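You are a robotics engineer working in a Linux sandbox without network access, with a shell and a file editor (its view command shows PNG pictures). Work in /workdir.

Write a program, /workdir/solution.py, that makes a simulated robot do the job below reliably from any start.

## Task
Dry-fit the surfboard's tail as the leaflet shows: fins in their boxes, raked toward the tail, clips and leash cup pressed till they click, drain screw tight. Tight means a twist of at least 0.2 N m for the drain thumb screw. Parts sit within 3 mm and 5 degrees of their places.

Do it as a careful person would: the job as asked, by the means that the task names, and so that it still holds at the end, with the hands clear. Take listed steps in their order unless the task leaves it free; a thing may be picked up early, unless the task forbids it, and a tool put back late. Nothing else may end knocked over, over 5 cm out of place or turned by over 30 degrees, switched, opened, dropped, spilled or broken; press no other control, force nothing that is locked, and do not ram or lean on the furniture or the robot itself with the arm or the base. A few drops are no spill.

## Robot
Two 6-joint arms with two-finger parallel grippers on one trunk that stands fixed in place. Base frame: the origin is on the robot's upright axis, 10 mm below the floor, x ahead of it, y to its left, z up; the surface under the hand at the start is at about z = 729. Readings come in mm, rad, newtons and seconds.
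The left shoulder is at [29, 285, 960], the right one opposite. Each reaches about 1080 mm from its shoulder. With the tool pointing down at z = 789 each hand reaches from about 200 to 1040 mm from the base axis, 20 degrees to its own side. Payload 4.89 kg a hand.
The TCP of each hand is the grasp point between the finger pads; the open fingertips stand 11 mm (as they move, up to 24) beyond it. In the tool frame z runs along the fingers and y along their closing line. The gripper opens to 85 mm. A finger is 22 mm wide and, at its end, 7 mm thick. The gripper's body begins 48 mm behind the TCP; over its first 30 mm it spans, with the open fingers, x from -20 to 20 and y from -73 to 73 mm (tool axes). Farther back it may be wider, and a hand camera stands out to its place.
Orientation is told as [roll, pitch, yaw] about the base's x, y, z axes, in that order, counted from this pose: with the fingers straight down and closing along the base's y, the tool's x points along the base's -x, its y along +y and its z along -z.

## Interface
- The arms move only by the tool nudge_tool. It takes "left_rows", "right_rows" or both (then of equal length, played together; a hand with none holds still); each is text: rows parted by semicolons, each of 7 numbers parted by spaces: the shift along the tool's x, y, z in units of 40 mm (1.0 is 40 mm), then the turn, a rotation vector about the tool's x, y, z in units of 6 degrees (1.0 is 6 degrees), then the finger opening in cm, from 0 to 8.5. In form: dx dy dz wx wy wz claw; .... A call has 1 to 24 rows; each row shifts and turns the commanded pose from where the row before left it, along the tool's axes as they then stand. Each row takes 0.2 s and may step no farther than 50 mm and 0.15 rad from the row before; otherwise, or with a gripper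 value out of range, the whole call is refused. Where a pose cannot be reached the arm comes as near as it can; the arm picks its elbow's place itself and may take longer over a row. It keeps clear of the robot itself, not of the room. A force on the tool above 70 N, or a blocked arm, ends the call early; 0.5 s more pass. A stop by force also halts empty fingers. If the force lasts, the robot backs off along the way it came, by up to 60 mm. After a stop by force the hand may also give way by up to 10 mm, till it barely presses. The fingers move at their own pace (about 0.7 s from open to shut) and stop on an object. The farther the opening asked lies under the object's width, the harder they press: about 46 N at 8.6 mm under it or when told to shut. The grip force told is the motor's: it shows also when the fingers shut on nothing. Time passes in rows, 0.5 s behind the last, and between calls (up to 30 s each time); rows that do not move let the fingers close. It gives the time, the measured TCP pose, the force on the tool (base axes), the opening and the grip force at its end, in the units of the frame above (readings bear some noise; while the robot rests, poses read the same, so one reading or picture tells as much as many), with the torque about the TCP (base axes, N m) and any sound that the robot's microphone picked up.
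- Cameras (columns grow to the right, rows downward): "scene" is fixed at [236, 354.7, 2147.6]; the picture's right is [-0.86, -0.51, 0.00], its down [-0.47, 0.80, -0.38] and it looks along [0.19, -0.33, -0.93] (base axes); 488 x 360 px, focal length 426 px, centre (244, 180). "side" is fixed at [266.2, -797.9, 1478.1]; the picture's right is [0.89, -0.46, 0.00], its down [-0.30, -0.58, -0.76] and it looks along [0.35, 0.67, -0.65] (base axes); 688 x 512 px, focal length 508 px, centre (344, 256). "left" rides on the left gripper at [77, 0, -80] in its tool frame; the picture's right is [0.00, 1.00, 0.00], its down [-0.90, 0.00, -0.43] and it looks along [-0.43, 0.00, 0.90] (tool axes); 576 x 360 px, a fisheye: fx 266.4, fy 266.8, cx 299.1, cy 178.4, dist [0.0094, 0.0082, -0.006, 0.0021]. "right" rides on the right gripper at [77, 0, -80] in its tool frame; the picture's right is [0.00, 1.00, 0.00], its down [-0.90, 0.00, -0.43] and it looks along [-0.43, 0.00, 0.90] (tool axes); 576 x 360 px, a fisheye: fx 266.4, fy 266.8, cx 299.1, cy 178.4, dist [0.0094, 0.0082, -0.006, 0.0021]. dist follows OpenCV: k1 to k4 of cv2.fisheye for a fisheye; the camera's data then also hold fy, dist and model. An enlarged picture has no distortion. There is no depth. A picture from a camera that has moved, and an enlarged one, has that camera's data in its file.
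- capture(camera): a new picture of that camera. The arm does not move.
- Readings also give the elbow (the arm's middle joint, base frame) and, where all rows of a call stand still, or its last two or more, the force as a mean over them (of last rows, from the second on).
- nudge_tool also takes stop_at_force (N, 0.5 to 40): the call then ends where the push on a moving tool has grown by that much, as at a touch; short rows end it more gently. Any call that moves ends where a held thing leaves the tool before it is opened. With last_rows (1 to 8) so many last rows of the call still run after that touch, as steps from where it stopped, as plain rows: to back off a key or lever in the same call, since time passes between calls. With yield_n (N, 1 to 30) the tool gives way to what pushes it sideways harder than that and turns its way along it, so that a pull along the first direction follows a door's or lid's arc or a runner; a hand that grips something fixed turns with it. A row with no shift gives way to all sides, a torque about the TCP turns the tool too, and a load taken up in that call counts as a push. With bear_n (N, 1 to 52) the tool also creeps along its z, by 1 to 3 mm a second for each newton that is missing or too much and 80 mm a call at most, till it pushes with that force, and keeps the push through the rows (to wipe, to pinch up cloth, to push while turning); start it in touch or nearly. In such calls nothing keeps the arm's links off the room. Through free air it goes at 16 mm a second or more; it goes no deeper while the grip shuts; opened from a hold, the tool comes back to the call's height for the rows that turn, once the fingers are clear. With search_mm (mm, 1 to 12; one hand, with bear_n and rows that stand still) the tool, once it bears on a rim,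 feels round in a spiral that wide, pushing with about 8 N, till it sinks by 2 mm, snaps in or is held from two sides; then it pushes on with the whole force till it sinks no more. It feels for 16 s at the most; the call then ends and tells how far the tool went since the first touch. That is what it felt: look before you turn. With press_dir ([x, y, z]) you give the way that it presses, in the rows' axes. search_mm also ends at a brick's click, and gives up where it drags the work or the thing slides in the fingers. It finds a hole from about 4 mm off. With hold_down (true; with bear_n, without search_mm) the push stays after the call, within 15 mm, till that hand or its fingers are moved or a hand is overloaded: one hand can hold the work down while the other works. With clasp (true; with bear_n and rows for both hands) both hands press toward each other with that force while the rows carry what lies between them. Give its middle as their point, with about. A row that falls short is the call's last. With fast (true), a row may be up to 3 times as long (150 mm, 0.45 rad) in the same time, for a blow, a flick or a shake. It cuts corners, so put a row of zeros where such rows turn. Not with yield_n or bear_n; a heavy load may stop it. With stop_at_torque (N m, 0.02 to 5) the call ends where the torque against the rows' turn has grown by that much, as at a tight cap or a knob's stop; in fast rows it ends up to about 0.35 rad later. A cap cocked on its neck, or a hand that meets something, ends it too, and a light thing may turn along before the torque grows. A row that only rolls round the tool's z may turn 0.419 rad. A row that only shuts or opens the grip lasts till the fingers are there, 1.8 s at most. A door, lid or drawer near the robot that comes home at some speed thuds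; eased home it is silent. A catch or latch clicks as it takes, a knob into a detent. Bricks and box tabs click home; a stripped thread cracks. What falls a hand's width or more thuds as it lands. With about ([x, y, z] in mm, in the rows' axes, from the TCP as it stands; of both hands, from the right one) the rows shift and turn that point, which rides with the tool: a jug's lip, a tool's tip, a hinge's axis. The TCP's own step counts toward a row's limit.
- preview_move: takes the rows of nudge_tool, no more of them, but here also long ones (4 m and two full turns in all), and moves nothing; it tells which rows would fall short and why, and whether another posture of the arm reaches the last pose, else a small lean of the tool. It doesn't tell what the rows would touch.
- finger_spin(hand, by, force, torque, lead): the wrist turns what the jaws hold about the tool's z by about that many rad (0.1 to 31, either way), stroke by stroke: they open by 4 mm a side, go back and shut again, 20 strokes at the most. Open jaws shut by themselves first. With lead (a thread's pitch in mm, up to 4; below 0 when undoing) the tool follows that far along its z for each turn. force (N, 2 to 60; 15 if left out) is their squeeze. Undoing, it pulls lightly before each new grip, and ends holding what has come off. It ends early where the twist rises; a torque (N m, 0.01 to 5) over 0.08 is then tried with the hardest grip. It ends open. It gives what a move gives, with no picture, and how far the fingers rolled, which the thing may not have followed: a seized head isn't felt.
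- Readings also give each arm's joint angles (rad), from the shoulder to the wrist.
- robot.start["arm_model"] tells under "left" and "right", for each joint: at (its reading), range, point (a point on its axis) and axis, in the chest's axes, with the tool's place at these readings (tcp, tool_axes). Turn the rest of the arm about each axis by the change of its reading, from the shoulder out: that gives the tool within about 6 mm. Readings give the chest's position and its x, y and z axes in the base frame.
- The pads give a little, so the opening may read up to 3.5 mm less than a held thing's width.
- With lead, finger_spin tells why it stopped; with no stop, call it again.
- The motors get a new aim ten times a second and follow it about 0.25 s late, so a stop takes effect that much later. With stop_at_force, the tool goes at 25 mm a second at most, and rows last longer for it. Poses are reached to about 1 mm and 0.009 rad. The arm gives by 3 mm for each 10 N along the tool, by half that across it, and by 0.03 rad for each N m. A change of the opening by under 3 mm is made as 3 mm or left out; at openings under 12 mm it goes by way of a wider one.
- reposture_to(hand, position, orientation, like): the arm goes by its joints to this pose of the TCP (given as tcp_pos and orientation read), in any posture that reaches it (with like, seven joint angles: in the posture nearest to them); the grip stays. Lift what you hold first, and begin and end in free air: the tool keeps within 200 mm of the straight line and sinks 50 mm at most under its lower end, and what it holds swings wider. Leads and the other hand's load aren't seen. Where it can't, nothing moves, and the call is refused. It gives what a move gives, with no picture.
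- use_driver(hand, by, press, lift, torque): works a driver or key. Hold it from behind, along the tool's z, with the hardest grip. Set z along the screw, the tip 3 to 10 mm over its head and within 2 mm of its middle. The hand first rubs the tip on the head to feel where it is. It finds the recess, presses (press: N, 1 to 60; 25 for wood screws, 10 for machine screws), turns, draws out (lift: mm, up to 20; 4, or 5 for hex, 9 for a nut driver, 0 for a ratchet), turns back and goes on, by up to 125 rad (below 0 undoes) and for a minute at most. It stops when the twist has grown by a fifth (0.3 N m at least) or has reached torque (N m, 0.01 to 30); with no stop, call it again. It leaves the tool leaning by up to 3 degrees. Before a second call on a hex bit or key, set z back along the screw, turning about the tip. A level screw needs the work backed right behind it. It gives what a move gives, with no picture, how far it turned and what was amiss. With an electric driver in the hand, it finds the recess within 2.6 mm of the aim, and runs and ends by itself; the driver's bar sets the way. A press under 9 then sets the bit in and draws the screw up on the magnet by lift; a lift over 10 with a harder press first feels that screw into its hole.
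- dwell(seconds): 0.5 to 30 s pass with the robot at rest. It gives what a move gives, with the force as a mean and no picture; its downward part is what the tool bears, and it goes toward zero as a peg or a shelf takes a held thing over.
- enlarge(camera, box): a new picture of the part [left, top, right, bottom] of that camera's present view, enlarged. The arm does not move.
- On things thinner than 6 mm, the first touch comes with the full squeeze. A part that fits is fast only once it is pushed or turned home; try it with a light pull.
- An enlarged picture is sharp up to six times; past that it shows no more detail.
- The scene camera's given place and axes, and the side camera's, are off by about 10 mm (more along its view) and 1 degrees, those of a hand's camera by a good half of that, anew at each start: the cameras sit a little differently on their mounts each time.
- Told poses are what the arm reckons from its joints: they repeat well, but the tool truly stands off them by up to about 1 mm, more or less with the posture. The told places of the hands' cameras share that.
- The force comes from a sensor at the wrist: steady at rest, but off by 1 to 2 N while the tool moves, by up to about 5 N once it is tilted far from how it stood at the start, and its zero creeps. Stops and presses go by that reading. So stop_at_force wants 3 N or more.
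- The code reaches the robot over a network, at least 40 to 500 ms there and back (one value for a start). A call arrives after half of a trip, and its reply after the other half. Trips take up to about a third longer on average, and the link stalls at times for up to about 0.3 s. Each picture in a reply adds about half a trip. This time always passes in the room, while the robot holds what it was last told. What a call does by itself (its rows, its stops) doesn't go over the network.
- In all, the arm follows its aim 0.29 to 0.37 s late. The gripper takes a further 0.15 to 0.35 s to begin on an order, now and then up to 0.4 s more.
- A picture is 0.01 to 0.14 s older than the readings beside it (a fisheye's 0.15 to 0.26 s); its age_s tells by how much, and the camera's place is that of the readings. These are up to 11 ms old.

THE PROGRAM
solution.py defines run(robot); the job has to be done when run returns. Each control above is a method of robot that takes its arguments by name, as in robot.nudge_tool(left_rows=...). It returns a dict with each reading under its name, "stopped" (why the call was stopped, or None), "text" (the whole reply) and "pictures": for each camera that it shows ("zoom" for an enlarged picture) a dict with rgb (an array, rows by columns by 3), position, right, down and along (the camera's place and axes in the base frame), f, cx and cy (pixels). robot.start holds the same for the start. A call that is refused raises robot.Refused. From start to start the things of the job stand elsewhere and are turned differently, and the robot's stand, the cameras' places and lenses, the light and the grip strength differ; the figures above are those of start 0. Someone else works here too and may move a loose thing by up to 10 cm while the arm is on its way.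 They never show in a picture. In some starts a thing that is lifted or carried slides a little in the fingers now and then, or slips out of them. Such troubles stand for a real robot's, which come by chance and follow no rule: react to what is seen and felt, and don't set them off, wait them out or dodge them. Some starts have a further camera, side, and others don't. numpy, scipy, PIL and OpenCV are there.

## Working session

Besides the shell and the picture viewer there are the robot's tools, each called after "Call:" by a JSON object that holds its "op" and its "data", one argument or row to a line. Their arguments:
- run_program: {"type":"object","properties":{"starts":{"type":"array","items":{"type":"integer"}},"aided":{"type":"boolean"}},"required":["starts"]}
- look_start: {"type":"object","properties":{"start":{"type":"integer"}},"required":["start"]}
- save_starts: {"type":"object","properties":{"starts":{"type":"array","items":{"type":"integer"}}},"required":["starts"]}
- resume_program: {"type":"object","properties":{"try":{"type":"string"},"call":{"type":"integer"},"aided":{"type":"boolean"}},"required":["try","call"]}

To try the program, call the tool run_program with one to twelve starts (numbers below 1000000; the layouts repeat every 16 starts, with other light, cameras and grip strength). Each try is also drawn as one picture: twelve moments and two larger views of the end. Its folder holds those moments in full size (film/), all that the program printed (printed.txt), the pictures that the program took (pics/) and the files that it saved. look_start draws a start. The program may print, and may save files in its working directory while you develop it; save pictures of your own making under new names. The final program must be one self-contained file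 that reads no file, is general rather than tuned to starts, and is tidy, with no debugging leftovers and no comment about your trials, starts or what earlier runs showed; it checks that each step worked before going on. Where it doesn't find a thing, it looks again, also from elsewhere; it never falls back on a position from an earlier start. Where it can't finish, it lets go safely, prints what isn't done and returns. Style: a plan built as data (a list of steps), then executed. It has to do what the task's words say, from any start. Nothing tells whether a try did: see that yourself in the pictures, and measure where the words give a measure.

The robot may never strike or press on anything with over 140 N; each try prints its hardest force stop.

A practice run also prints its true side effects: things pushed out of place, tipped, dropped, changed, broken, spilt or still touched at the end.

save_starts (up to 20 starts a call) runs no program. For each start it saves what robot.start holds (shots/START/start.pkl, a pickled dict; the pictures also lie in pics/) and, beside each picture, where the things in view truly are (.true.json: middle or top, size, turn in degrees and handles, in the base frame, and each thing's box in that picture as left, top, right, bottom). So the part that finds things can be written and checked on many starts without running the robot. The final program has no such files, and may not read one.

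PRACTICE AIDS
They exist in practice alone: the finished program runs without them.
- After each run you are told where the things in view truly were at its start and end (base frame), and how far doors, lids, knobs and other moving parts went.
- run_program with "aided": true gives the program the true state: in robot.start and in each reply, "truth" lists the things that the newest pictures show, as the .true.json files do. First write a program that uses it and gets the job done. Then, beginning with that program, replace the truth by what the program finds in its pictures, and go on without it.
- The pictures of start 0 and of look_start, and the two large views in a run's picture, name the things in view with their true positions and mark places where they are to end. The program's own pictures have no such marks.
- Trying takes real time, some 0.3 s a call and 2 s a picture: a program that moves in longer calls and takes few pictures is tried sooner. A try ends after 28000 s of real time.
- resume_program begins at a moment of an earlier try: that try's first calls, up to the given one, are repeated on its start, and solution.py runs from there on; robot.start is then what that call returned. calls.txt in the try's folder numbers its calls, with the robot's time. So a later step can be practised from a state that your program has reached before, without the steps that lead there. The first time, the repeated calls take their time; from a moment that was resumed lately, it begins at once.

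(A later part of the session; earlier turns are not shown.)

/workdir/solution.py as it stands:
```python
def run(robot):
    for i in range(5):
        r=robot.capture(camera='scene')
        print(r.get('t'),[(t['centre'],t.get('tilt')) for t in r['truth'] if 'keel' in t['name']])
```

```bash
cd /workdir && ls && wc -l src/*.py && cat final.sh mk.sh && cat exp.py && ls -d */ | head -50
```

```text
__pycache__
an1.py
ba0.py
ba1.py
bak
base0.py
base1.py
cal.py
common.py
d2.py
dev.py
dims.py
drop.py
ed.py
ev.sh
exp.py
final.sh
harness.py
lg.sh
mk.sh
mont.py
off1.py
old
pics
pp.py
runs
shots
show.py
solution.py
src
start0
stats.py
sv.pkl
t_blob.py
t_board.py
t_cal.py
t_cal2.py
t_dim.py
t_edge.py
t_ex.py
t_fin.py
t_fin2.py
t_hand.py
t_miss.py
t_plan.py
t_rack.py
t_rim.py
t_rim2.py
t_spot.py
t_stock.py
t_x.py
t_y.py
v
vis0.py
   138 src/a_geom.py
   238 src/b_vision.py
   339 src/c_kit.py
   240 src/d_arm.py
   290 src/e_bench.py
   126 src/f_grasps.py
   740 src/g_job.py
  2111 total
cd /workdir; cat src/*.py | grep -v '#DBG' > solution.py; python3 -m py_compile solution.py
cd /workdir; cat src/*.py harness.py ${1:-exp.py} > solution.py
if [ -n "$2" ]; then python3 -c "
import pickle,base64
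print('RESUME =',repr(base64.b85encode(pickle.load(open('runs/$2/ck.pkl','rb'))[$3])));print('CALL[0] = $3')" >> solution.py; fi
python3 -m py_compile solution.py

STOP = 99
def run(robot):
    try:
        if RESUME: J, first = restore(Spy(robot))
        else: J, first = Job(Spy(robot)), 0
        for i, step in list(enumerate(PLAN))[first:STOP]:
            for k in range(6):
                if i > 1: checkpoint(J, i)
                note('STEP', i, step)
                try: getattr(J, step[0])(*step[1:]); break
                except (Setback, robot.Refused) as e:
                    print(CALL[0], i, str(e)[:60]); note('SETBACK', e); J.recover()
            else:
                print('FAILED', step); break
            if i == 1: note('STOCK', J.bench.scale, J.bench.missing(), ['%s %.2f %.0f %.0f' % (p.kind.name, p.score, *p.pose[:2, 3]) for p in J.bench.parts])
        else: print('DONE')
        J.stand_clear()
    except Exception: traceback.print_exc(-3)
    dump()
__pycache__/
bak/
old/
pics/
runs/
shots/
src/
start0/
v/
```

```bash
cd /workdir && cat src/g_job.py
```

```text
# ----------------------------------------------------------------- the job

BOARD_VIEWS = (     # for calibrating a hand's camera: x and y on the board, camera distance, yaw and slant
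    (0, 0, 330, 0.0, (0, 0)), (0, 0, 280, -1.57, (0, 0.4)), (0, 0, 260, 1.2, (0.2, 0.2)),
    (0, 0, 260, 0.0, (0.6, 0)), (0, 0, 220, -1.3, (0.5, 0)), (0, 0, 260, -1.57, (0, -0.5)),
    (110, 130, 200, 0.0, (0, 0)), (110, -130, 200, 0.0, (0, 0)), (-90, 0, 200, 0.0, (0, 0)),
)
MEETING_PLACES = [(x, y, height) for height in (50, 110, 170, 230)      # where both hands reach well
                  for x, y in ((700, -150), (700, -50), (640, -150), (640, 0))]
SEAT_VIEWS = ((0, 0, 60), (0, 48, 24), (0, -48, 24), (30, 0, 40), (-30, 0, 40),
              (0, 0, 80), (0, 30, 50), (0, -30, 50), (25, 0, 90))
SEAT_TRIES = ((0, 0), (0, 0), (-0.7, 0), (0, 0.6), (0, -0.6), (0.7, 0), (-1.3, 0), (1.3, 0))


class Job:
    """The left arm fits every part; the right arm brings it those that lie out of its reach."""

    def __init__(self, robot):
        self.robot = robot
        self.arms = [Arm(robot, hand) for hand in HANDS]
        self.fitter, self.helper = self.arms
        self.bench = None
        self.misses = []        # tool poses at which a part could not be taken
        self.loosened = None    # a box or collar that no longer looks as if it were home

    def other(self, arm):
        return self.helper if arm is self.fitter else self.fitter

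    # ---- getting about

    def free(self, arm, T, opening, cloud, load=None, room=0.0, aslant=False):
        """Whether the arm can stand at T and rise from there, clear of the cloud; aslant, it backs out first."""
        way = [T @ shift(z=-back) for back in range(0, 1 + 60 * aslant, 20)]
        return (min(arm.slack(T), arm.slack(shift(z=15) @ way[-1])) > 4
                and all(self.bench.room(arm, stop, opening, cloud, load) > room
                        for stop in way + [shift(z=z) @ way[-1] for z in (25, 50, 80)]))

    def park(self, arm):
        place = tool((400, 680 * SIDE[arm.hand], 1120))
        if gap(arm.aim, place)[0] > 50:
            self.travel(arm, place, alone=False)

    def leg(self, arm, ends, cloud):
        """The lowest way from over one pose to over another that leaves room, and how much room it lacks."""
        load, opening = arm.part and (arm.part.kind, arm.grasp), max(arm.width, arm.opening)
        heights, least = [T[2, 3] for T in ends], np.inf
        for height in np.arange(min(heights), max(heights) + 260, 20):
            over = [arm.drawn_in(shift(z=max(0, height - T[2, 3])) @ T) for T in ends]
            poses = [arm.drawn_in(T) for T in over[:1] + between(*over, 38)]
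            lack = max(0, *(15 - self.bench.room(arm, T, opening, cloud, load) for T in poses))
            lack += 100 * (min(map(arm.slack, poses)) < 0)
            if lack < least:
                way, least = [poses[0], *poses, poses[-1]], lack
            if not lack:
                break
        return way, least

    def travel(self, arm, target, alone=True):
        """Go to target; alone, the other arm first gets out of the way.

        A part is carried low and away from the table's edges.
        """
        other, bench = self.other(arm), self.bench
        if alone:
            self.park(other)
        if bench is None:
            return arm.move(target, rest=4)
        cloud, routes = np.vstack([bench.cloud(arm.part), other.cloud(other.pose, other.width)]), []
        for lane in [[], *(bench.lanes(arm.aim, target) if arm.part else ())]:
            stops = [arm.aim, *lane, target]
            ways, lacks = zip(*(self.leg(arm, ends, cloud) for ends in zip(stops, stops[1:])))
            way = sum(ways, [])
            routes.append((max(lacks), bench.exposure(way), way))
        note('ROUTES', ' '.join('%.0f/%.0f/%.0f' % (r[0], r[1] / 1000, max(T[2, 3] for T in r[2]) - TIP - bench.board[2, 3]) for r in routes)) if len(routes) > 1 else 0  #DBG
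        arm.move(*min(routes, key=lambda route: route[:2])[2], target, rest=1)

    # ---- looking

    def calibrate(self):
        """Find the board, the kit's scale and where the hands' cameras truly sit."""
        board, _ = sight_board(self.fitter.first_shot, upright((700, 250, 800), 0), 1.0)
        first = board = upright(board[:3, 3], yaw_of(board))
        scale = start = 1.0
        for arm, spread in ((self.fitter, (30, 30, 30, 0.003, 0.003, 0.05, 0.05)),
                            (self.helper, (0.7, 0.7, 0.7, 0.002, 0.002, 0.002, 0.0005))):
            sights = []
            for x, y, *view in BOARD_VIEWS:
                self.travel(arm, arm.viewpoint(apply(board, (x, y, 0)), *view))
                shot = arm.shoot()
                seen, share = sight_board(shot, board, scale)
                if share > WELL_SEEN:
                    sights.append((shot, seen))
                    arm.mount, board, scale = solve_mount(sights, first, start, spread)
            if len(sights) < 2:
                raise Setback("the board was not found")
            self.bench = self.bench or Bench(board, scale)
            first, start = board, scale

    def look_down(self, point, distance, slant=(0.0, 0.0)):
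        """Point the nearer hand's camera at the point; returns that arm."""
        arm = min(self.arms, key=lambda arm: np.linalg.norm(arm.base - point))
        arm.opening, cloud = 85, self.bench.cloud()
        views = (arm.viewpoint(point, distance + more, 0.0, slant - toward * self.bench.board[:2, 1])
                 for toward in (0, 0.3, 0.6, 1.0, 1.5) for more in range(0, 300, 30))
        view = next((T for T in views if self.free(arm, T, 85, cloud, room=30)), None)
        if view is None:
            raise Setback("there is no room to look")
        self.travel(arm, view)
        return arm

    def survey(self, focus):
        """Look over the table, from focus outward, till every part has been seen well."""
        bench, visited = self.bench, []
        points = lookouts = bench.lookouts(focus)
        while points and (bench.missing() or not visited):
            visited.append(points[0])
            bench.take_stock(self.look_down(points[0], 370).shoot(screen=bench.screen()), points[0])
            doubts = [np.r_[part.middle[:2], bench.table] for part in bench.loose() if 0 < part.score <= WELL_SEEN]
            points = [point for point in doubts + lookouts if np.linalg.norm(visited - point, axis=1).min() > 40]
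        bench.note_rail()

    def take_stock(self):
        self.survey(apply(self.bench.board, (-350, 100, 0)))
        unseen = [name for name in STOCK if not any(part.score for part in self.bench.loose(name))]
        if unseen:
            raise Setback(f"no {unseen[0]} was found")
        self.bench.note_table()

    def examine(self, guesses, first, place):
        """Look from two more sides at what the first shot seems to show; returns its pose and score."""
        bench, best, shots = self.bench, guesses[0], [first]
        across = unit(max(best.pose[:2, 2], best.pose[:2, 1] / 2, key=np.linalg.norm))
        for slant in (0.55, -0.55):
            arm = self.look_down(best.middle, 200 + best.kind.high[0], slant * across)
            shots.append(arm.shoot(padded(best.points, 25), bench.cloud()))
        return best.kind.triangulate(shots, [guess.pose for guess in guesses[:8]], bench.likenesses(best, place),
                                     lambda T: bench.is_new(Part(best.kind, T)))

    def seek(self, part, place):
        """Find a part that has fallen on its way to place and may lie any way up."""
        bench, tried = self.bench, []
        for point, slant in bench.search_views(part.middle):
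            first = self.look_down(point, 370 + 60 * slant.any(), slant).shoot(screen=bench.screen())
            guesses = bench.guesses(first, point, part.kind)
            fresh = (guess for guess in guesses if guess.score > max(
                (old.score + 0.1 for old in tried if old.distance([guess.middle]) < 15), default=0.25))
            for best in itertools.islice(fresh, 3):
                tried.append(best)
                alike = [guess for guess in guesses if best.distance([guess.middle]) < 15]
                T, score = self.examine(alike, first, place)
                note('SEEK', best.kind.name, '%.2f' % score, T is not None and six(T), '%.2f' % best.score)  #DBG
                if score > 0.5 + (part.kind.blade is None) * min(0.15, 0.07 + part.distance([best.middle]) / 1000):
                    bench.note_found(part, T, place)
                    bench.take_stock(first, point)
                    return
        part.searches += 1

    def look_for(self, kind, place=None):
        """Look for the parts of that kind that have gone missing, where there are any."""
        bench = self.bench
        for lost in [part for part in bench.loose(kind.name) if not part.score and not part.fallen][:1]:
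            self.survey(lost.middle)
            for part in bench.loose(kind.name) if place else ():
                # What seems to be right where it was missed lies there some other way up.
                if part.score <= WELL_SEEN or gap(part.pose, lost.pose)[0] < 6:
                    part.write_off()
        for part in bench.loose(kind.name) if place else ():
            if not part.score and part.searches < 2:
                self.seek(part, place)

    def vantage(self, arm, part, over):
        """The pose over a part or, where the board would hide the part from there, one beside it."""
        screen, cloud = self.bench.screen(), self.bench.cloud()
        beside = (shift(*aside * (direction + UP / 2)) @ over for aside in (50, 100) for direction in COMPASS)
        views = itertools.chain([over], (T for T in beside if self.free(arm, T, arm.opening, cloud, room=10)))
        return next((T for T in views if arm.would_show(T, part.points, screen) > 0.4), over)

    def look_at(self, arm, part):
        """Measure a resting part from where the arm is."""
        shot = part.kind.filtered(arm.shoot(padded(part.points, 10), self.bench.screen()))
        T, share = best_fit(part.kind.measure([shot], nudge @ part.pose, nudge @ shift(*part.middle), LEVEL, reaches)
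                            for reaches in ((6, 3, 1.5, 0.8), (1.5, 1, 0.8)) for nudge in NUDGES)
        note('LOOK %.2f' % share, six(inv(part.pose) @ T))  #DBG
        if share < 0.55:
            part.score = 0
            raise Setback(f"the {part.kind.name} is not where it was")
        part.pose = T

    def side_shot(self, arm, part, axis, alone=True):
        """A picture of the part, taken as nearly along the level axis as there is room; or None."""
        other, points = self.other(arm), part.points[::3]
        screen = np.vstack([self.bench.cloud(part), other.cloud(other.pose, other.width)])
        axis = unit(axis * (1, 1, 0)) * np.sign(axis @ (points[0] - arm.base))
        ways = [apply(pose(turn=-turn * SIDE[arm.hand] * UP), axis) for turn in (0, 0.4, -0.4, 0.7)]
        views = [arm.viewpoint(part.middle, distance, np.arctan2(way[1], way[0]), slant * way[:2])
                 for distance in (230, 280, 340) for slant in (1.5, 1.0, 0.7, -0.7) for way in ways]
        views = [T for T in views if self.free(arm, T, 85, np.vstack([screen, points]), room=25)]
        if not views:
            return None
        arm.opening = 85
        self.travel(arm, max(views, key=lambda T: min(0.9, round(arm.would_show(T, points, screen), 1))), alone)
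        return arm.shoot(padded(points, 15 + part.kind.high[0] * (other.doubts > 0)), self.bench.cloud(part),
                         hand_at(other.pose, other.width))

    def gauge(self):
        """The helper looks from the side at how the part sits in the fitter's fingers."""
        arm, part, cloud = self.fitter, self.fitter.part, self.bench.cloud(self.fitter.part)
        shows = [tool((x, y, self.bench.table + height + 60), -np.pi / 2) for x, y, height in MEETING_PLACES]
        if not any(distance < 60 and angle < 0.7 for distance, angle in (gap(arm.pose, T) for T in shows)):
            roomy = (T for T in shows if self.free(arm, T, 40, cloud, (part.kind, arm.grasp), 30))
            self.travel(arm, next(roomy, shows[-1]))
        part.pose = arm.held
        shot = self.side_shot(self.helper, part, arm.pose[:3, 1], alone=False)
        seen, score = part.kind.slid(shot, part.pose, arm.pads) if shot else (None, 0.0)
        note('GAUGE %.2f' % score, seen is not None and six(inv(arm.pads) @ seen @ inv(part.pose) @ arm.pads))  #DBG
        if score < 0.4:
            raise Setback(f"the {part.kind.name} is not seen in the fingers")
        arm.grasp = arm.grasp @ inv(planar(inv(arm.pose) @ seen @ arm.grasp))

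    def look_in_hand(self, sunk=-1.0):
        """Measure the held part with the fitter's own camera; returns whether that can be relied on."""
        arm, kind = self.fitter, self.fitter.part.kind
        shot = arm.shoot(apply(arm.held, arm.held_edges[:, :3] + 6 * arm.held_edges[:, 6:9]))
        if kind.blade is None:
            spread, reaches = (1.5, 1, 1, 0.01, 0.04, 0.015), (1.5, 1, 0.6, 0.4)
        else:
            spread, reaches = (1, 1, 0.5, 0.003, 0.003, 0.003), (4, 2.5, 1.2, 0.6)
        T, share = kind.measure([kind.filtered(shot)], arm.held, arm.pads, spread, reaches, sunk)
        if kind.name in HOSTS and share < 0.85:
            other, score = kind.slid(shot, arm.held, arm.pads)
            T, share = (other, score) if score > share + 0.1 else (T, share)
        note('HAND %.2f' % share, six(inv(arm.pads) @ T @ inv(arm.held) @ arm.pads))  #DBG
        # Of the other parts this camera sees too little to tell one slide from another.
        if share < 0.45 or kind.name not in HOSTS and not arm.doubts and gap(T, arm.held)[0] > 2.5:
            return False
        arm.grasp = inv(T) @ arm.pose
        return True

    # ---- taking and passing on

    def close_on(self, arm, part, target, flat=False):
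        """Bring the open fingers around a part and grip it; for a flat one they go down to what it lies on."""
        start, opening = arm.aim, arm.opening
        if arm.feel(target @ shift(z=15 * flat), force=4 if flat else 6) and not flat:
            arm.move(start, step=10)
            raise Setback(f"the fingers met something on their way to the {part.kind.name}")
        width = np.ptp(between_pads(part.kind, inv(part.pose) @ target))
        if flat:
            arm.move(arm.pose @ shift(z=tip_at(opening) - tip_at(width) - 0.5))
        grasp = inv(part.pose) @ arm.aim
        arm.grip(0)
        if arm.width < 1 or abs(arm.width - width) > 8:
            arm.grip(opening)
            arm.move(start, step=10)
            raise Setback(f"the fingers did not close on the {part.kind.name}")
        arm.part, arm.grasp, arm.doubts = part, grasp, 0

    def let_go(self, arm):
        part, part.pose = arm.part, arm.held
        arm.grip(arm.width + (8 if part.kind.blade is None else 16))
        arm.part, arm.doubts = None, 0
< truncated lines 264-438 >
..._FEET)        # a hidden shank is best judged from over its head
        for grasp in sorted(grasps, key=lambda T: awkwardness(part.pose @ T) + overhead * abs(T[2, 0] - 0.34)):
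            if clears_floor(part, grasp):
                yield self.fitter, grasp
        for arm, hold in itertools.product(self.arms[::-1], lifting_holds(part) if kind.name in PASSABLE else ()):
            if clears_floor(part, hold) and self.meeting(kind, arm, hold, grasps, cloud):
                yield arm, hold

    def take_up(self, kind, grasps):
        parts = sorted(self.bench.at_hand(kind.name), key=lambda part: np.linalg.norm(part.middle - self.fitter.base))
        if parts[-1] in self.bench.racked.values():
            return self.draw_fin(parts[-1])
        for room, aslant in ((0, False), (0, True), (-3, False), (-6, False)):      # at a pinch it brushes past things
            for direct, part in itertools.product((True, False), parts):
                cloud = self.bench.cloud(part)
                ways = (self.direct_ways(part, grasps, cloud) if direct else
                        ((arm, hold) for hold in lifting_holds(part) for arm in self.arms))
                way = self.first_free(part, ways, cloud, room, aslant)
                if way:
                    return self.pick(part, *way, aslant)
            if not (room or aslant) and self.drag(parts[0]):
                return None
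        raise Setback(f"the {kind.name} cannot be taken where it lies")

    def ready(self, place):
        """Whether the fitter holds its part so that it can be fitted at place."""
        arm, kind = self.fitter, self.fitter.part.kind

        def suits(reach, angle):
            gaps = np.array([gap(arm.grasp, grasp) for grasp in fitting_holds(kind)])
            return abs(arm.grasp[2, 1]) < 0.1 and (gaps < (reach, angle)).all(1).any()

        if arm.doubts > 1 or not suits(14, 0.22):
            return False
        if arm.doubts or kind.name in TABS or kind.name in RAIL_FEET and arm.part.fallen:
            self.gauge()
        return (suits(18, 0.4) and reach_in(kind, arm.grasp) >= (6 if kind.blade is None else kind.depth)
                and self.seating(kind, place, arm.grasp) is not None)

    def fetch(self, kind, place):
        """Get a part of that kind into the fitter's hand, held so that it can be fitted at place."""
        grasps = [grasp for grasp in fitting_holds(kind) if self.seating(kind, place, grasp) is not None]
        for _ in range(12):
            arm = next((arm for arm in self.arms if arm.part), None)
            if arm is None:
                self.look_for(kind, place)
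                if self.bench.fitted([kind.name], place):       # it has dropped into its seat
                    return
                self.take_up(kind, grasps)
            elif arm is self.fitter and self.ready(place):
                return
            else:
                passing = (kind, arm, arm.grasp, grasps, self.bench.cloud(arm.part))
                way = (kind.name in PASSABLE and arm.doubts < 2
                       and (self.meeting(*passing) or self.meeting(*passing, room=0)))
                self.hand_over(arm, *way) if way else self.set_down(arm, grasps)
        raise Setback(f"no good hold on the {kind.name} was found")

    # ---- fitting

    def seating(self, kind, place, grasp):
        """How a part that is held so is best turned in its seat's frame to be fitted, or None."""
        arm, mouth = self.fitter, self.bench.seat(kind, place)[0]
        cloud, down = self.bench.cloud(*self.bench.loose(kind.name)), shift(z=-reach_in(kind, grasp))
        turns = (0,) if kind.blade is not None else turns_of(kind)
        entries = [arm.leant(down @ mouth @ pose(turn=turn * UP), grasp, 0.14) for turn in turns]
        return next((inv(down @ mouth) @ T for T in sorted(entries, key=lambda T: awkwardness(T @ grasp))
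                     if self.free(arm, T @ grasp, opening_for(kind, grasp), cloud)), None)

    def sight_seat(self, place):
        """Measure the held part and its seat with the same camera from the same pose; returns the seat's mouth."""
        arm, bench, part = self.fitter, self.bench, self.fitter.part
        kind, cloud = part.kind, bench.cloud(part)
        turn = self.seating(kind, place, arm.grasp)
        if turn is None:
            raise Setback(f"the {kind.name} cannot be fitted as it is held")
        mouth, edges = bench.seat(kind, place)
        points = apply(mouth, edges[:, :3])
        views = [arm.drawn_in(mouth @ shift(*aside) @ turn @ arm.grasp) for aside in SEAT_VIEWS]
        views = [T for T in views if self.free(arm, T, arm.width, cloud, (kind, arm.grasp), 3)] or views[:1]

        def merit(T):
            held = T @ inv(arm.grasp)
            return (min(0.8, arm.would_show(T, points, cloud, [(held, kind.low - 1, kind.high + 1)]))
                    + round(arm.would_show(T, apply(held, arm.held_edges[:, :3]), cloud), 1) / 3)

        self.travel(arm, max(views, key=merit))
        turn = self.seating(kind, place, arm.grasp) if self.look_in_hand() else None
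        if turn is None:
            raise Setback(f"the {kind.name} has shifted in the fingers")
        shot = arm.shoot(apply(mouth, edges[:, :3] + 4 * edges[:, 6:9]), cloud,
                         [(arm.held, kind.low - 1, kind.high + 1)])
        mouth, share = best_fit(refine([(shot, edges)], mouth @ nudge, (2, 2, 0.3, 0.002, 0.002, 0.005), (2, 1, 0.6))
                                for nudge in NUDGES)
        note('SEAT %.2f' % share, six(inv(bench.seat(kind, place)[0]) @ mouth), 'lean %.2f' % tilt_of(turn))  #DBG
        if share < 0.55:
            if arm.doubts and kind.name not in HOSTS:
                self.loosened = bench.fitted(HOSTS, place)
            raise Setback(f"the seat for the {kind.name} is not clear")
        return mouth, turn

    def hover(self, frame, points):
        """Hold the part 3 mm over the frame, so that these points of it are right over their places."""
        arm = self.fitter
        above = shift(z=3) @ frame @ arm.grasp
        arm.move(arm.drawn_in(shift(z=15) @ above), step=20)
        arm.settle(above, apply(inv(arm.grasp), points), 0.3)

    def toe_in(self, frame):
        """Dip the toe of a fin's tab into its slot, slide it to the slot's end and bring the heel down."""
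        arm, (toe, _, depth) = self.fitter, self.fitter.part.kind.body.high
        tipped = pose((toe, 0, 5), (0, 4.5 / toe, 0)) @ shift(-toe, 0, -5)
        self.hover(frame @ shift(-3, 0, 2) @ tipped, [(toe, 0, 0)])
        if not arm.feel(shift(*-9.5 * frame[:3, 2]) @ arm.aim, force=4, step=1):
            arm.feel(shift(*6 * frame[:3, 0]) @ arm.aim, force=4, step=0.5)
            note('TOE', six(inv(frame @ tipped) @ arm.held))  #DBG
            if not arm.feel(arm.aim @ inv(tipped @ arm.grasp) @ arm.grasp):
                arm.feel(shift(z=2 - depth) @ arm.aim, force=10)

    def insert(self, place):
        """Put the held part into its seat as far as the fingers allow, and let go."""
        arm, part = self.fitter, self.fitter.part
        kind = part.kind
        foot = corners([(kind.solids[0].low, kind.solids[0].high * (1, 1, 0))])
        arm.clicked = False
        for offset in SEAT_TRIES:
            mouth, turn = self.sight_seat(place)
            frame, depth = mouth @ shift(*offset) @ turn, reach_in(kind, arm.grasp)
            if kind.blade is None:
                self.hover(frame, foot)
                arm.feel(shift(z=-3 - depth - 3 * (depth == kind.depth)) @ arm.aim, force=10)
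            else:
                self.toe_in(frame)
            if kind.name.endswith("box"):       # caught at one end, it would have swung in the fingers
                self.look_in_hand(depth)
            elif kind.blade is None and arm.held[2, 3] > mouth[2, 3] - 4.5:
                arm.grope()
            sunk = -apply(inv(mouth) @ arm.held, foot)[:, 2].max()
            note('SUNK %.1f of %.1f' % (sunk, depth))  #DBG
            # A fin that is held leaning wedges in its slot part way, and drops home when it is let go.
            if sunk > (4 if kind.blade is None or tilt_of(turn) > 0.04 else depth - 3.5):
                break
            arm.move(shift(z=mouth[2, 3] + 10 - arm.held[2, 3]) @ arm.aim, step=4)
            if not self.ready(place):
                raise Setback(f"the {kind.name} has swung in the fingers")
        else:
            raise Setback(f"the {kind.name} does not go into its seat")
        if kind.blade is not None:      # freed all at once, it could rock over against the side of its slot
            arm.grip(12)
        self.let_go(arm)
        part.pose, part.place = mouth @ shift(z=-kind.depth), place
        arm.rise(25 if kind.blade is None else 75)

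    def hold_on(self, part, grasps, opening):
        """The handiest of the tool poses on a fitted part at which the fitter has room."""
        cloud = self.bench.cloud(part)
        top = shift(z=part.kind.high[2])
        poses = sorted((self.fitter.leant(part.pose @ top, inv(top) @ grasp, 0.2) @ inv(top) @ grasp
                        for grasp in grasps), key=awkwardness)
        target = next((T for T in poses if self.free(self.fitter, T, opening, cloud)), None)
        if target is None:
            raise Setback(f"there is no room to work on the {part.kind.name}")
        self.fitter.opening = opening
        self.travel(self.fitter, self.fitter.drawn_in(shift(z=25) @ target))
        self.fitter.grip(opening)
        return target

    def proud(self, part):
        """How far the fitter's fingertips stand above where the top of the fitted part belongs."""
        note('PROUD %.1f' % (lowest(inv(part.pose) @ self.fitter.pose, self.fitter.width) - part.kind.high[2]))  #DBG
        return lowest(inv(part.pose) @ self.fitter.pose, self.fitter.width) - part.kind.high[2]

    def touch(self, part):
        """Set the fingertips on a part, to feel that it stands in its seat."""
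        arm, kind = self.fitter, part.kind
        top = self.hold_on(part, pressing_holds(kind), 2 * kind.high[1] - 10 if kind.name in HOSTS else 0)
        if not arm.feel(shift(z=-5) @ top, force=4) or self.proud(part) > kind.depth - 1:
            part.write_off()
            raise Setback(f"the {kind.name} does not stand in its seat")

    def press(self, part, force=14):
        """Press a part home with the fingertips and check its height."""
        self.touch(part)
        self.fitter.bear(force)
        proud = self.proud(part)
        self.fitter.rise(30)
        if not -3 < proud < 1.5:
            raise Setback(f"the top of the {part.kind.name} is {proud:.1f} mm off its height")
        part.pose = shift(z=proud) @ part.pose

    def click(self, part):
        self.press(part, 62)
        if not self.fitter.clicked:
            raise Setback(f"the {part.kind.name} did not click")

    def tighten(self, part):
        arm, kind = self.fitter, part.kind
        target = self.hold_on(part, [hold_at(0, kind.high[2] - 6, 0, turn) for turn in turns_of(kind)], 40)
        arm.feel(target)
        for _ in range(4):
            stopped = arm.call("finger_spin", hand=arm.hand, by=20, force=25, torque=0.3, lead=1.5)["stopped"]
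            if stopped:
                break
        arm.aim, arm.opening = arm.pose, 40
        arm.rise(30)
        self.touch(part)
        proud = self.proud(part)
        arm.rise(30)
        if "torque" not in str(stopped) or proud > 2:
            raise Setback(f"the screw is not tight and home: {stopped}, {proud:.1f} mm proud")

    def inspect(self, fin):
        """Check from the side that a fin stands right down in its box."""
        for arm in self.arms:
            shot = self.side_shot(arm, fin, fin.pose[:3, 1])
            seen, share = fin.kind.measure([shot] if shot else [], fin.pose, fin.pose, (2, 0.3, 3, 0.01, 0.05, 0.003),
                                           (10, 5, 2.5, 1.2, 0.8), fin.kind.depth)
            if share > 0.45:
                distance, angle = gap(seen, fin.pose)
                if seen[2, 3] - fin.pose[2, 3] < 3 and distance < 4.5 and angle < 0.06:
                    return
                fin.pose, fin.place, fin.fallen = seen, None, True
                raise Setback(f"the {fin.kind.name} does not stand right")
        fin.write_off()
        raise Setback(f"the {fin.kind.name} is not seen in its box")

    def fit(self, name, place, finish):
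        if self.loosened and name not in HOSTS:
            self.empty_hands()
            self.fit(self.loosened.kind.name, place, "press")
            self.loosened = None
        if not self.bench.fitted([name], place):
            self.fetch(self.bench.kit[name], place)
        if self.fitter.part:
            self.insert(place)
        getattr(self, finish)(self.bench.fitted([name], place))

    # ---- setbacks

    def recover(self):
        """Get clear of what was met, and write off what has left the fingers."""
        for arm in self.arms:
            arm.aim = arm.pose
            for _ in range(4):
                if arm.pushed:
                    arm.play(between(arm.aim, arm.drawn_in(shift(z=15) @ arm.aim), 5))
            if arm.part:
                arm.grip(0)
                arm.doubts += 1
                if arm.width < 1:
                    self.let_go(arm).write_off()

    def empty_hands(self):
        for arm in self.arms:
            if arm.part:
                self.set_down(arm)

    def stand_clear(self):
        self.empty_hands()
        for arm in self.arms:
            self.park(arm)

    def attempt(self, action, *details):
        """Do a step of the plan, anew after each setback; returns whether it got done."""
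        for _ in range(8):
            try:
                getattr(self, action)(*details)
                return True
            except (Setback, self.robot.Refused) as trouble:
                print(f"setback: {trouble}")
                self.recover()
        return False


PLAN = [
    ("calibrate",),
    ("take_stock",),
    ("fit", "short box", "rear left", "press"),
    ("fit", "medium box", "front left", "press"),
    ("fit", "long box", "middle", "press"),
    ("fit", "medium box", "front right", "press"),
    ("fit", "short box", "rear right", "press"),
    ("fit", "collar", "drain", "press"),
    ("fit", "cup", "leash", "click"),
    ("fit", "screw", "drain", "tighten"),
    ("fit", "keel", "middle", "inspect"),
    ("fit", "large fin", "front right", "inspect"),
    ("fit", "large fin", "front left", "inspect"),
    ("fit", "small fin", "rear right", "inspect"),
    ("fit", "small fin", "rear left", "inspect"),
    *[("fit", "clip", place, "click") for place in POCKETS],
]


def run(robot):
    job = Job(robot)
    left = list(itertools.dropwhile(lambda step: job.attempt(*step), PLAN))
    if not job.attempt("stand_clear"):
        left.append(("stand_clear",))
    for step in left:
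        print("not done:", ", ".join(step))
    if not left:
        print("the tail is fitted")
```

```bash
cd /workdir && sed -n 262,440p src/g_job.py
```

```text
        arm.grip(arm.width + (8 if part.kind.blade is None else 16))
        arm.part, arm.doubts = None, 0
        return part

    def pick(self, part, arm, grasp, opening, aslant):
        arm.opening, out = opening, -(part.pose @ grasp)[:3, 2] if aslant else UP
        self.misses.append(part.pose @ grasp)
        over = arm.drawn_in(shift(*60 * out) @ part.pose @ grasp)
        if part.kind.blade is None:
            self.travel(arm, self.vantage(arm, part, over))
            self.look_at(arm, part)
        if part.kind.blade is not None or gap(arm.aim, over)[0] > 5:
            self.travel(arm, over)
        target = part.pose @ grasp
        back = shift(*20 * unit(out - (out @ target[:3, 1]) * target[:3, 1]))
        arm.move(arm.drawn_in(back @ target), step=20)
        try:
            self.close_on(arm, part, target, flat=part.kind.blade is not None and abs(grasp[1, 1]) < 0.5)
        except Setback:
            part.score = 0
            raise
        self.misses.pop()
        arm.move(arm.drawn_in(shift(*15 * out) @ arm.aim), step=5)
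        part.pose = arm.held
        if aslant or self.bench.overhangs(part.points):
            self.draw_out(arm)

    def draw_out(self, arm):
        """Bring the held part out from under what hangs over it, by the shortest level shift that is free."""
        bench, part = self.bench, arm.part
        cloud = bench.cloud(part)
        for length, direction in itertools.product(range(10, 160, 10), COMPASS):
            shifts = np.arange(10, length + 1, 10)[:, None] * direction
            poses = [shift(*way) @ arm.aim for way in shifts]
            if (not bench.overhangs(part.points + shifts[-1]) and all(part.distance(cloud - way) > 0 for way in shifts)
                    and all(bench.room(arm, T, arm.width, cloud) > 0 for T in poses)
                    and self.free(arm, poses[-1], arm.width, cloud)):
                note('OUT', shifts[-1].round())  #DBG
                arm.move(poses[-1], step=10)
                return

    def draw_fin(self, fin):
        """The helper draws a fin from the rack."""
        arm, bench = self.helper, self.bench
        self.look_for(bench.kit["rack"])
        rack, = bench.at_hand("rack")
        arm.opening = 85
        self.travel(arm, arm.viewpoint(apply(rack.pose, (40, 0, 0)), 370, -1.0))
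        self.look_at(arm, rack)
        bench.fill_rack()
        bench.note_leans(arm.shoot(padded(np.vstack([part.points for part in bench.racked.values()]), 25)))
        cloud = bench.cloud(fin)
        # At the arm's full stretch, the closing fingers tip the fin toward it by its play in the slot.
        leanings = [(arm.leant(fin.pose, grasp, 0.3), grasp) for grasp in tip_holds(fin.kind)]
        ways = [(min(85, opening + 2 * gap(T @ grasp, fin.pose @ grasp)[0]), T, grasp)
                for T, grasp in leanings for opening in (48, 34, 24)
                if tilt_of(T) < max(0.13, tilt_of(fin.pose) + 0.01)]
        way = next((way for way in ways if self.free(arm, way[1] @ way[2], way[0], cloud)), None)
        if way is None:
            raise Setback(f"the {fin.kind.name} cannot be reached")
        arm.opening, leaning, grasp = way
        self.travel(arm, arm.drawn_in(leaning @ shift(z=70) @ grasp))
        fin.pose = leaning
        try:
            self.close_on(arm, fin, leaning @ grasp)
        except Setback:
            if fin.fallen:          # missed twice: it is no longer in its slot
                bench.unrack(fin)
                fin.write_off()
            fin.fallen = True
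            raise
        bench.unrack(fin)
        arm.move(leaning @ shift(z=20) @ grasp, step=5)

    def meeting(self, kind, giver, hold, grasps, cloud, room=3.0):
        """Where and with which grasp a part that the giver holds so can be taken over; or None.

        The fitter takes it with one of the grasps.  The helper only takes a fin, by its tip, to give it back.
        """
        if giver is self.fitter:
            grasps = tip_holds(kind) if kind.name in TABS else ()
        taker, opening = self.other(giver), opening_for(kind, hold)
        hand = np.vstack([hand_points(opening), hand_points(opening - 8)])
        for grasp in grasps:
            left, right = (T[:3, 2] for T in ((grasp, hold) if taker is self.fitter else (hold, grasp)))
            if (abs(left @ right) > 0.7
                    or min(distances(apply(inv(grasp) @ hold, hand), hand_blocks(30)) - HAND_MARGINS) < room):
                continue
            for yaw, share, place in itertools.product((0, -0.3, 0.3, -0.6, 0.6), (0.8, 0.6, 0.45), MEETING_PLACES):
                level = pose(turn=swing(share * left + (1 - share) * right, -UP))
                x, y, _ = apply(level, right - left)
                T = upright(place + self.bench.table * UP, np.arctan2(x, y) + yaw) @ level
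                offer, take = T @ hold, T @ grasp
                if (min(giver.slack(offer), taker.slack(take)) > 60 and max(offer[2, 2], take[2, 2]) < -0.38
                        and self.free(giver, offer, opening, cloud, (kind, hold), 20)
                        and self.free(taker, take, 30, np.vstack([cloud, giver.cloud(offer, opening)]), room=room)):
                    return T, grasp
        return None

    def hand_over(self, giver, meeting, grasp):
        taker, part = self.other(giver), giver.part
        self.travel(giver, meeting @ giver.grasp)
        part.pose, taker.opening = giver.held, 30
        self.travel(taker, part.pose @ grasp @ shift(z=-75), alone=False)
        self.close_on(taker, part, part.pose @ grasp)
        self.let_go(giver)
        giver.move(giver.aim @ shift(z=-70), step=20)

    def first_free(self, part, ways, cloud, room=0.0, aslant=False):
        """The first of the ways (arm, grasp) to take a part for which there is room, with its opening; or None."""
        limits = ((cloud, room), (self.bench.furniture["board"], 0))
        for arm, grasp in ways:
            T = part.pose @ grasp
            gaps = (gap(T, miss) for miss in self.misses)
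            if arm.slack(T) > 0 and not any(far < 8 and angle < 0.1 for far, angle in gaps):
                for opening in opening_for(part.kind, grasp) - np.array([0, 4]):
                    if all(self.free(arm, T, opening, points, None, least, aslant) for points, least in limits):
                        return arm, grasp, opening
        return None

    def set_down(self, arm, grasps=()):
        """Stand the held part on a free place, as nearly upright as the hold allows.

        It is turned so that one of the grasps can be had next, or else a hold that rights it further.
        """
        part, kind, cloud = arm.part, arm.part.kind, self.bench.cloud(arm.part)
        rank, over = stance(kind, arm.grasp)
        resting = Part(kind, over @ inv(arm.grasp))
        onward = (list(itertools.islice(self.direct_ways(resting, grasps, cloud), len(grasps)))
                  or list(itertools.product(self.arms, righting_holds(resting, rank)[:6])))
        target = None
        for T in self.bench.resting_places(part, arm.grasp, over):
            if self.free(arm, shift(z=2) @ T, arm.width + 8, cloud):
                leads_on = all(self.first_free(Part(kind, shift(x, -x) @ T @ inv(arm.grasp)), onward, cloud)
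                               for x in (5, -5))
                if leads_on or target is None:
                    target = T
                if leads_on:
                    break
        unsure = 0.8 * max(kind.high - kind.low) * (arm.doubts > 0 or target is None)
        if target is None:      # for want of room, it is eased down where it is
            target = shift(z=self.bench.table + TIP - arm.aim[2, 3]) @ arm.aim
        else:
            note('DOWN', rank, leads_on, six(target))  #DBG
            self.travel(arm, shift(z=25 + unsure) @ target)
        arm.feel(shift(z=-5) @ target, force=4)
        self.let_go(arm)
        if part.fallen or unsure:
            part.write_off()
        arm.move(arm.drawn_in(arm.aim @ shift(z=-35)), step=10)

    def drag(self, part):
        """Draw a part that is hemmed in into the open, with the shut fingertips on its top, if there is a way."""
        points, cloud, way = part.points, self.bench.cloud(part), self.bench.way_out(part)
        centre = points.mean(0)[:2]
        top = np.r_[centre, points[np.linalg.norm(points[:, :2] - centre, axis=1) < 9, 2].max()]
        touches = sorted((tool(top, yaw, pitch) @ shift(11 * np.sign(pitch), 0, -TIP)
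                          for yaw in np.arange(-6, 6) * np.pi / 6 for pitch in (0, 0.4, -0.4, 0.8, -0.8)),
                         key=awkwardness)
        for T, arm in itertools.product(touches, self.arms) if way is not None else ():
            if all(self.free(arm, shift(*share * way + 2 * UP) @ T, 0, cloud) for share in (0, 0.5, 1)):
                break
        else:
            return False
        arm.opening, arm.clicked = 0, False
        self.travel(arm, arm.drawn_in(shift(z=20) @ T))
        part.write_off()
        if arm.feel(shift(z=-6) @ T, force=4):
            arm.bear(7)
            arm.play(between(arm.aim, shift(*way) @ arm.aim, 4))
        arm.rise(30)
        return True

    def direct_ways(self, part, grasps, cloud):
        """Ways (arm, grasp) to take a part that give the fitter one of the grasps, at once or by hand-overs."""
        kind = part.kind
        overhead = 12 * (kind.name in RAIL_FEET)        # a hidden shank is best judged from over its head
        for grasp in sorted(grasps, key=lambda T: awkwardness(part.pose @ T) + overhead * abs(T[2, 0] - 0.34)):
            if clears_floor(part, grasp):
```

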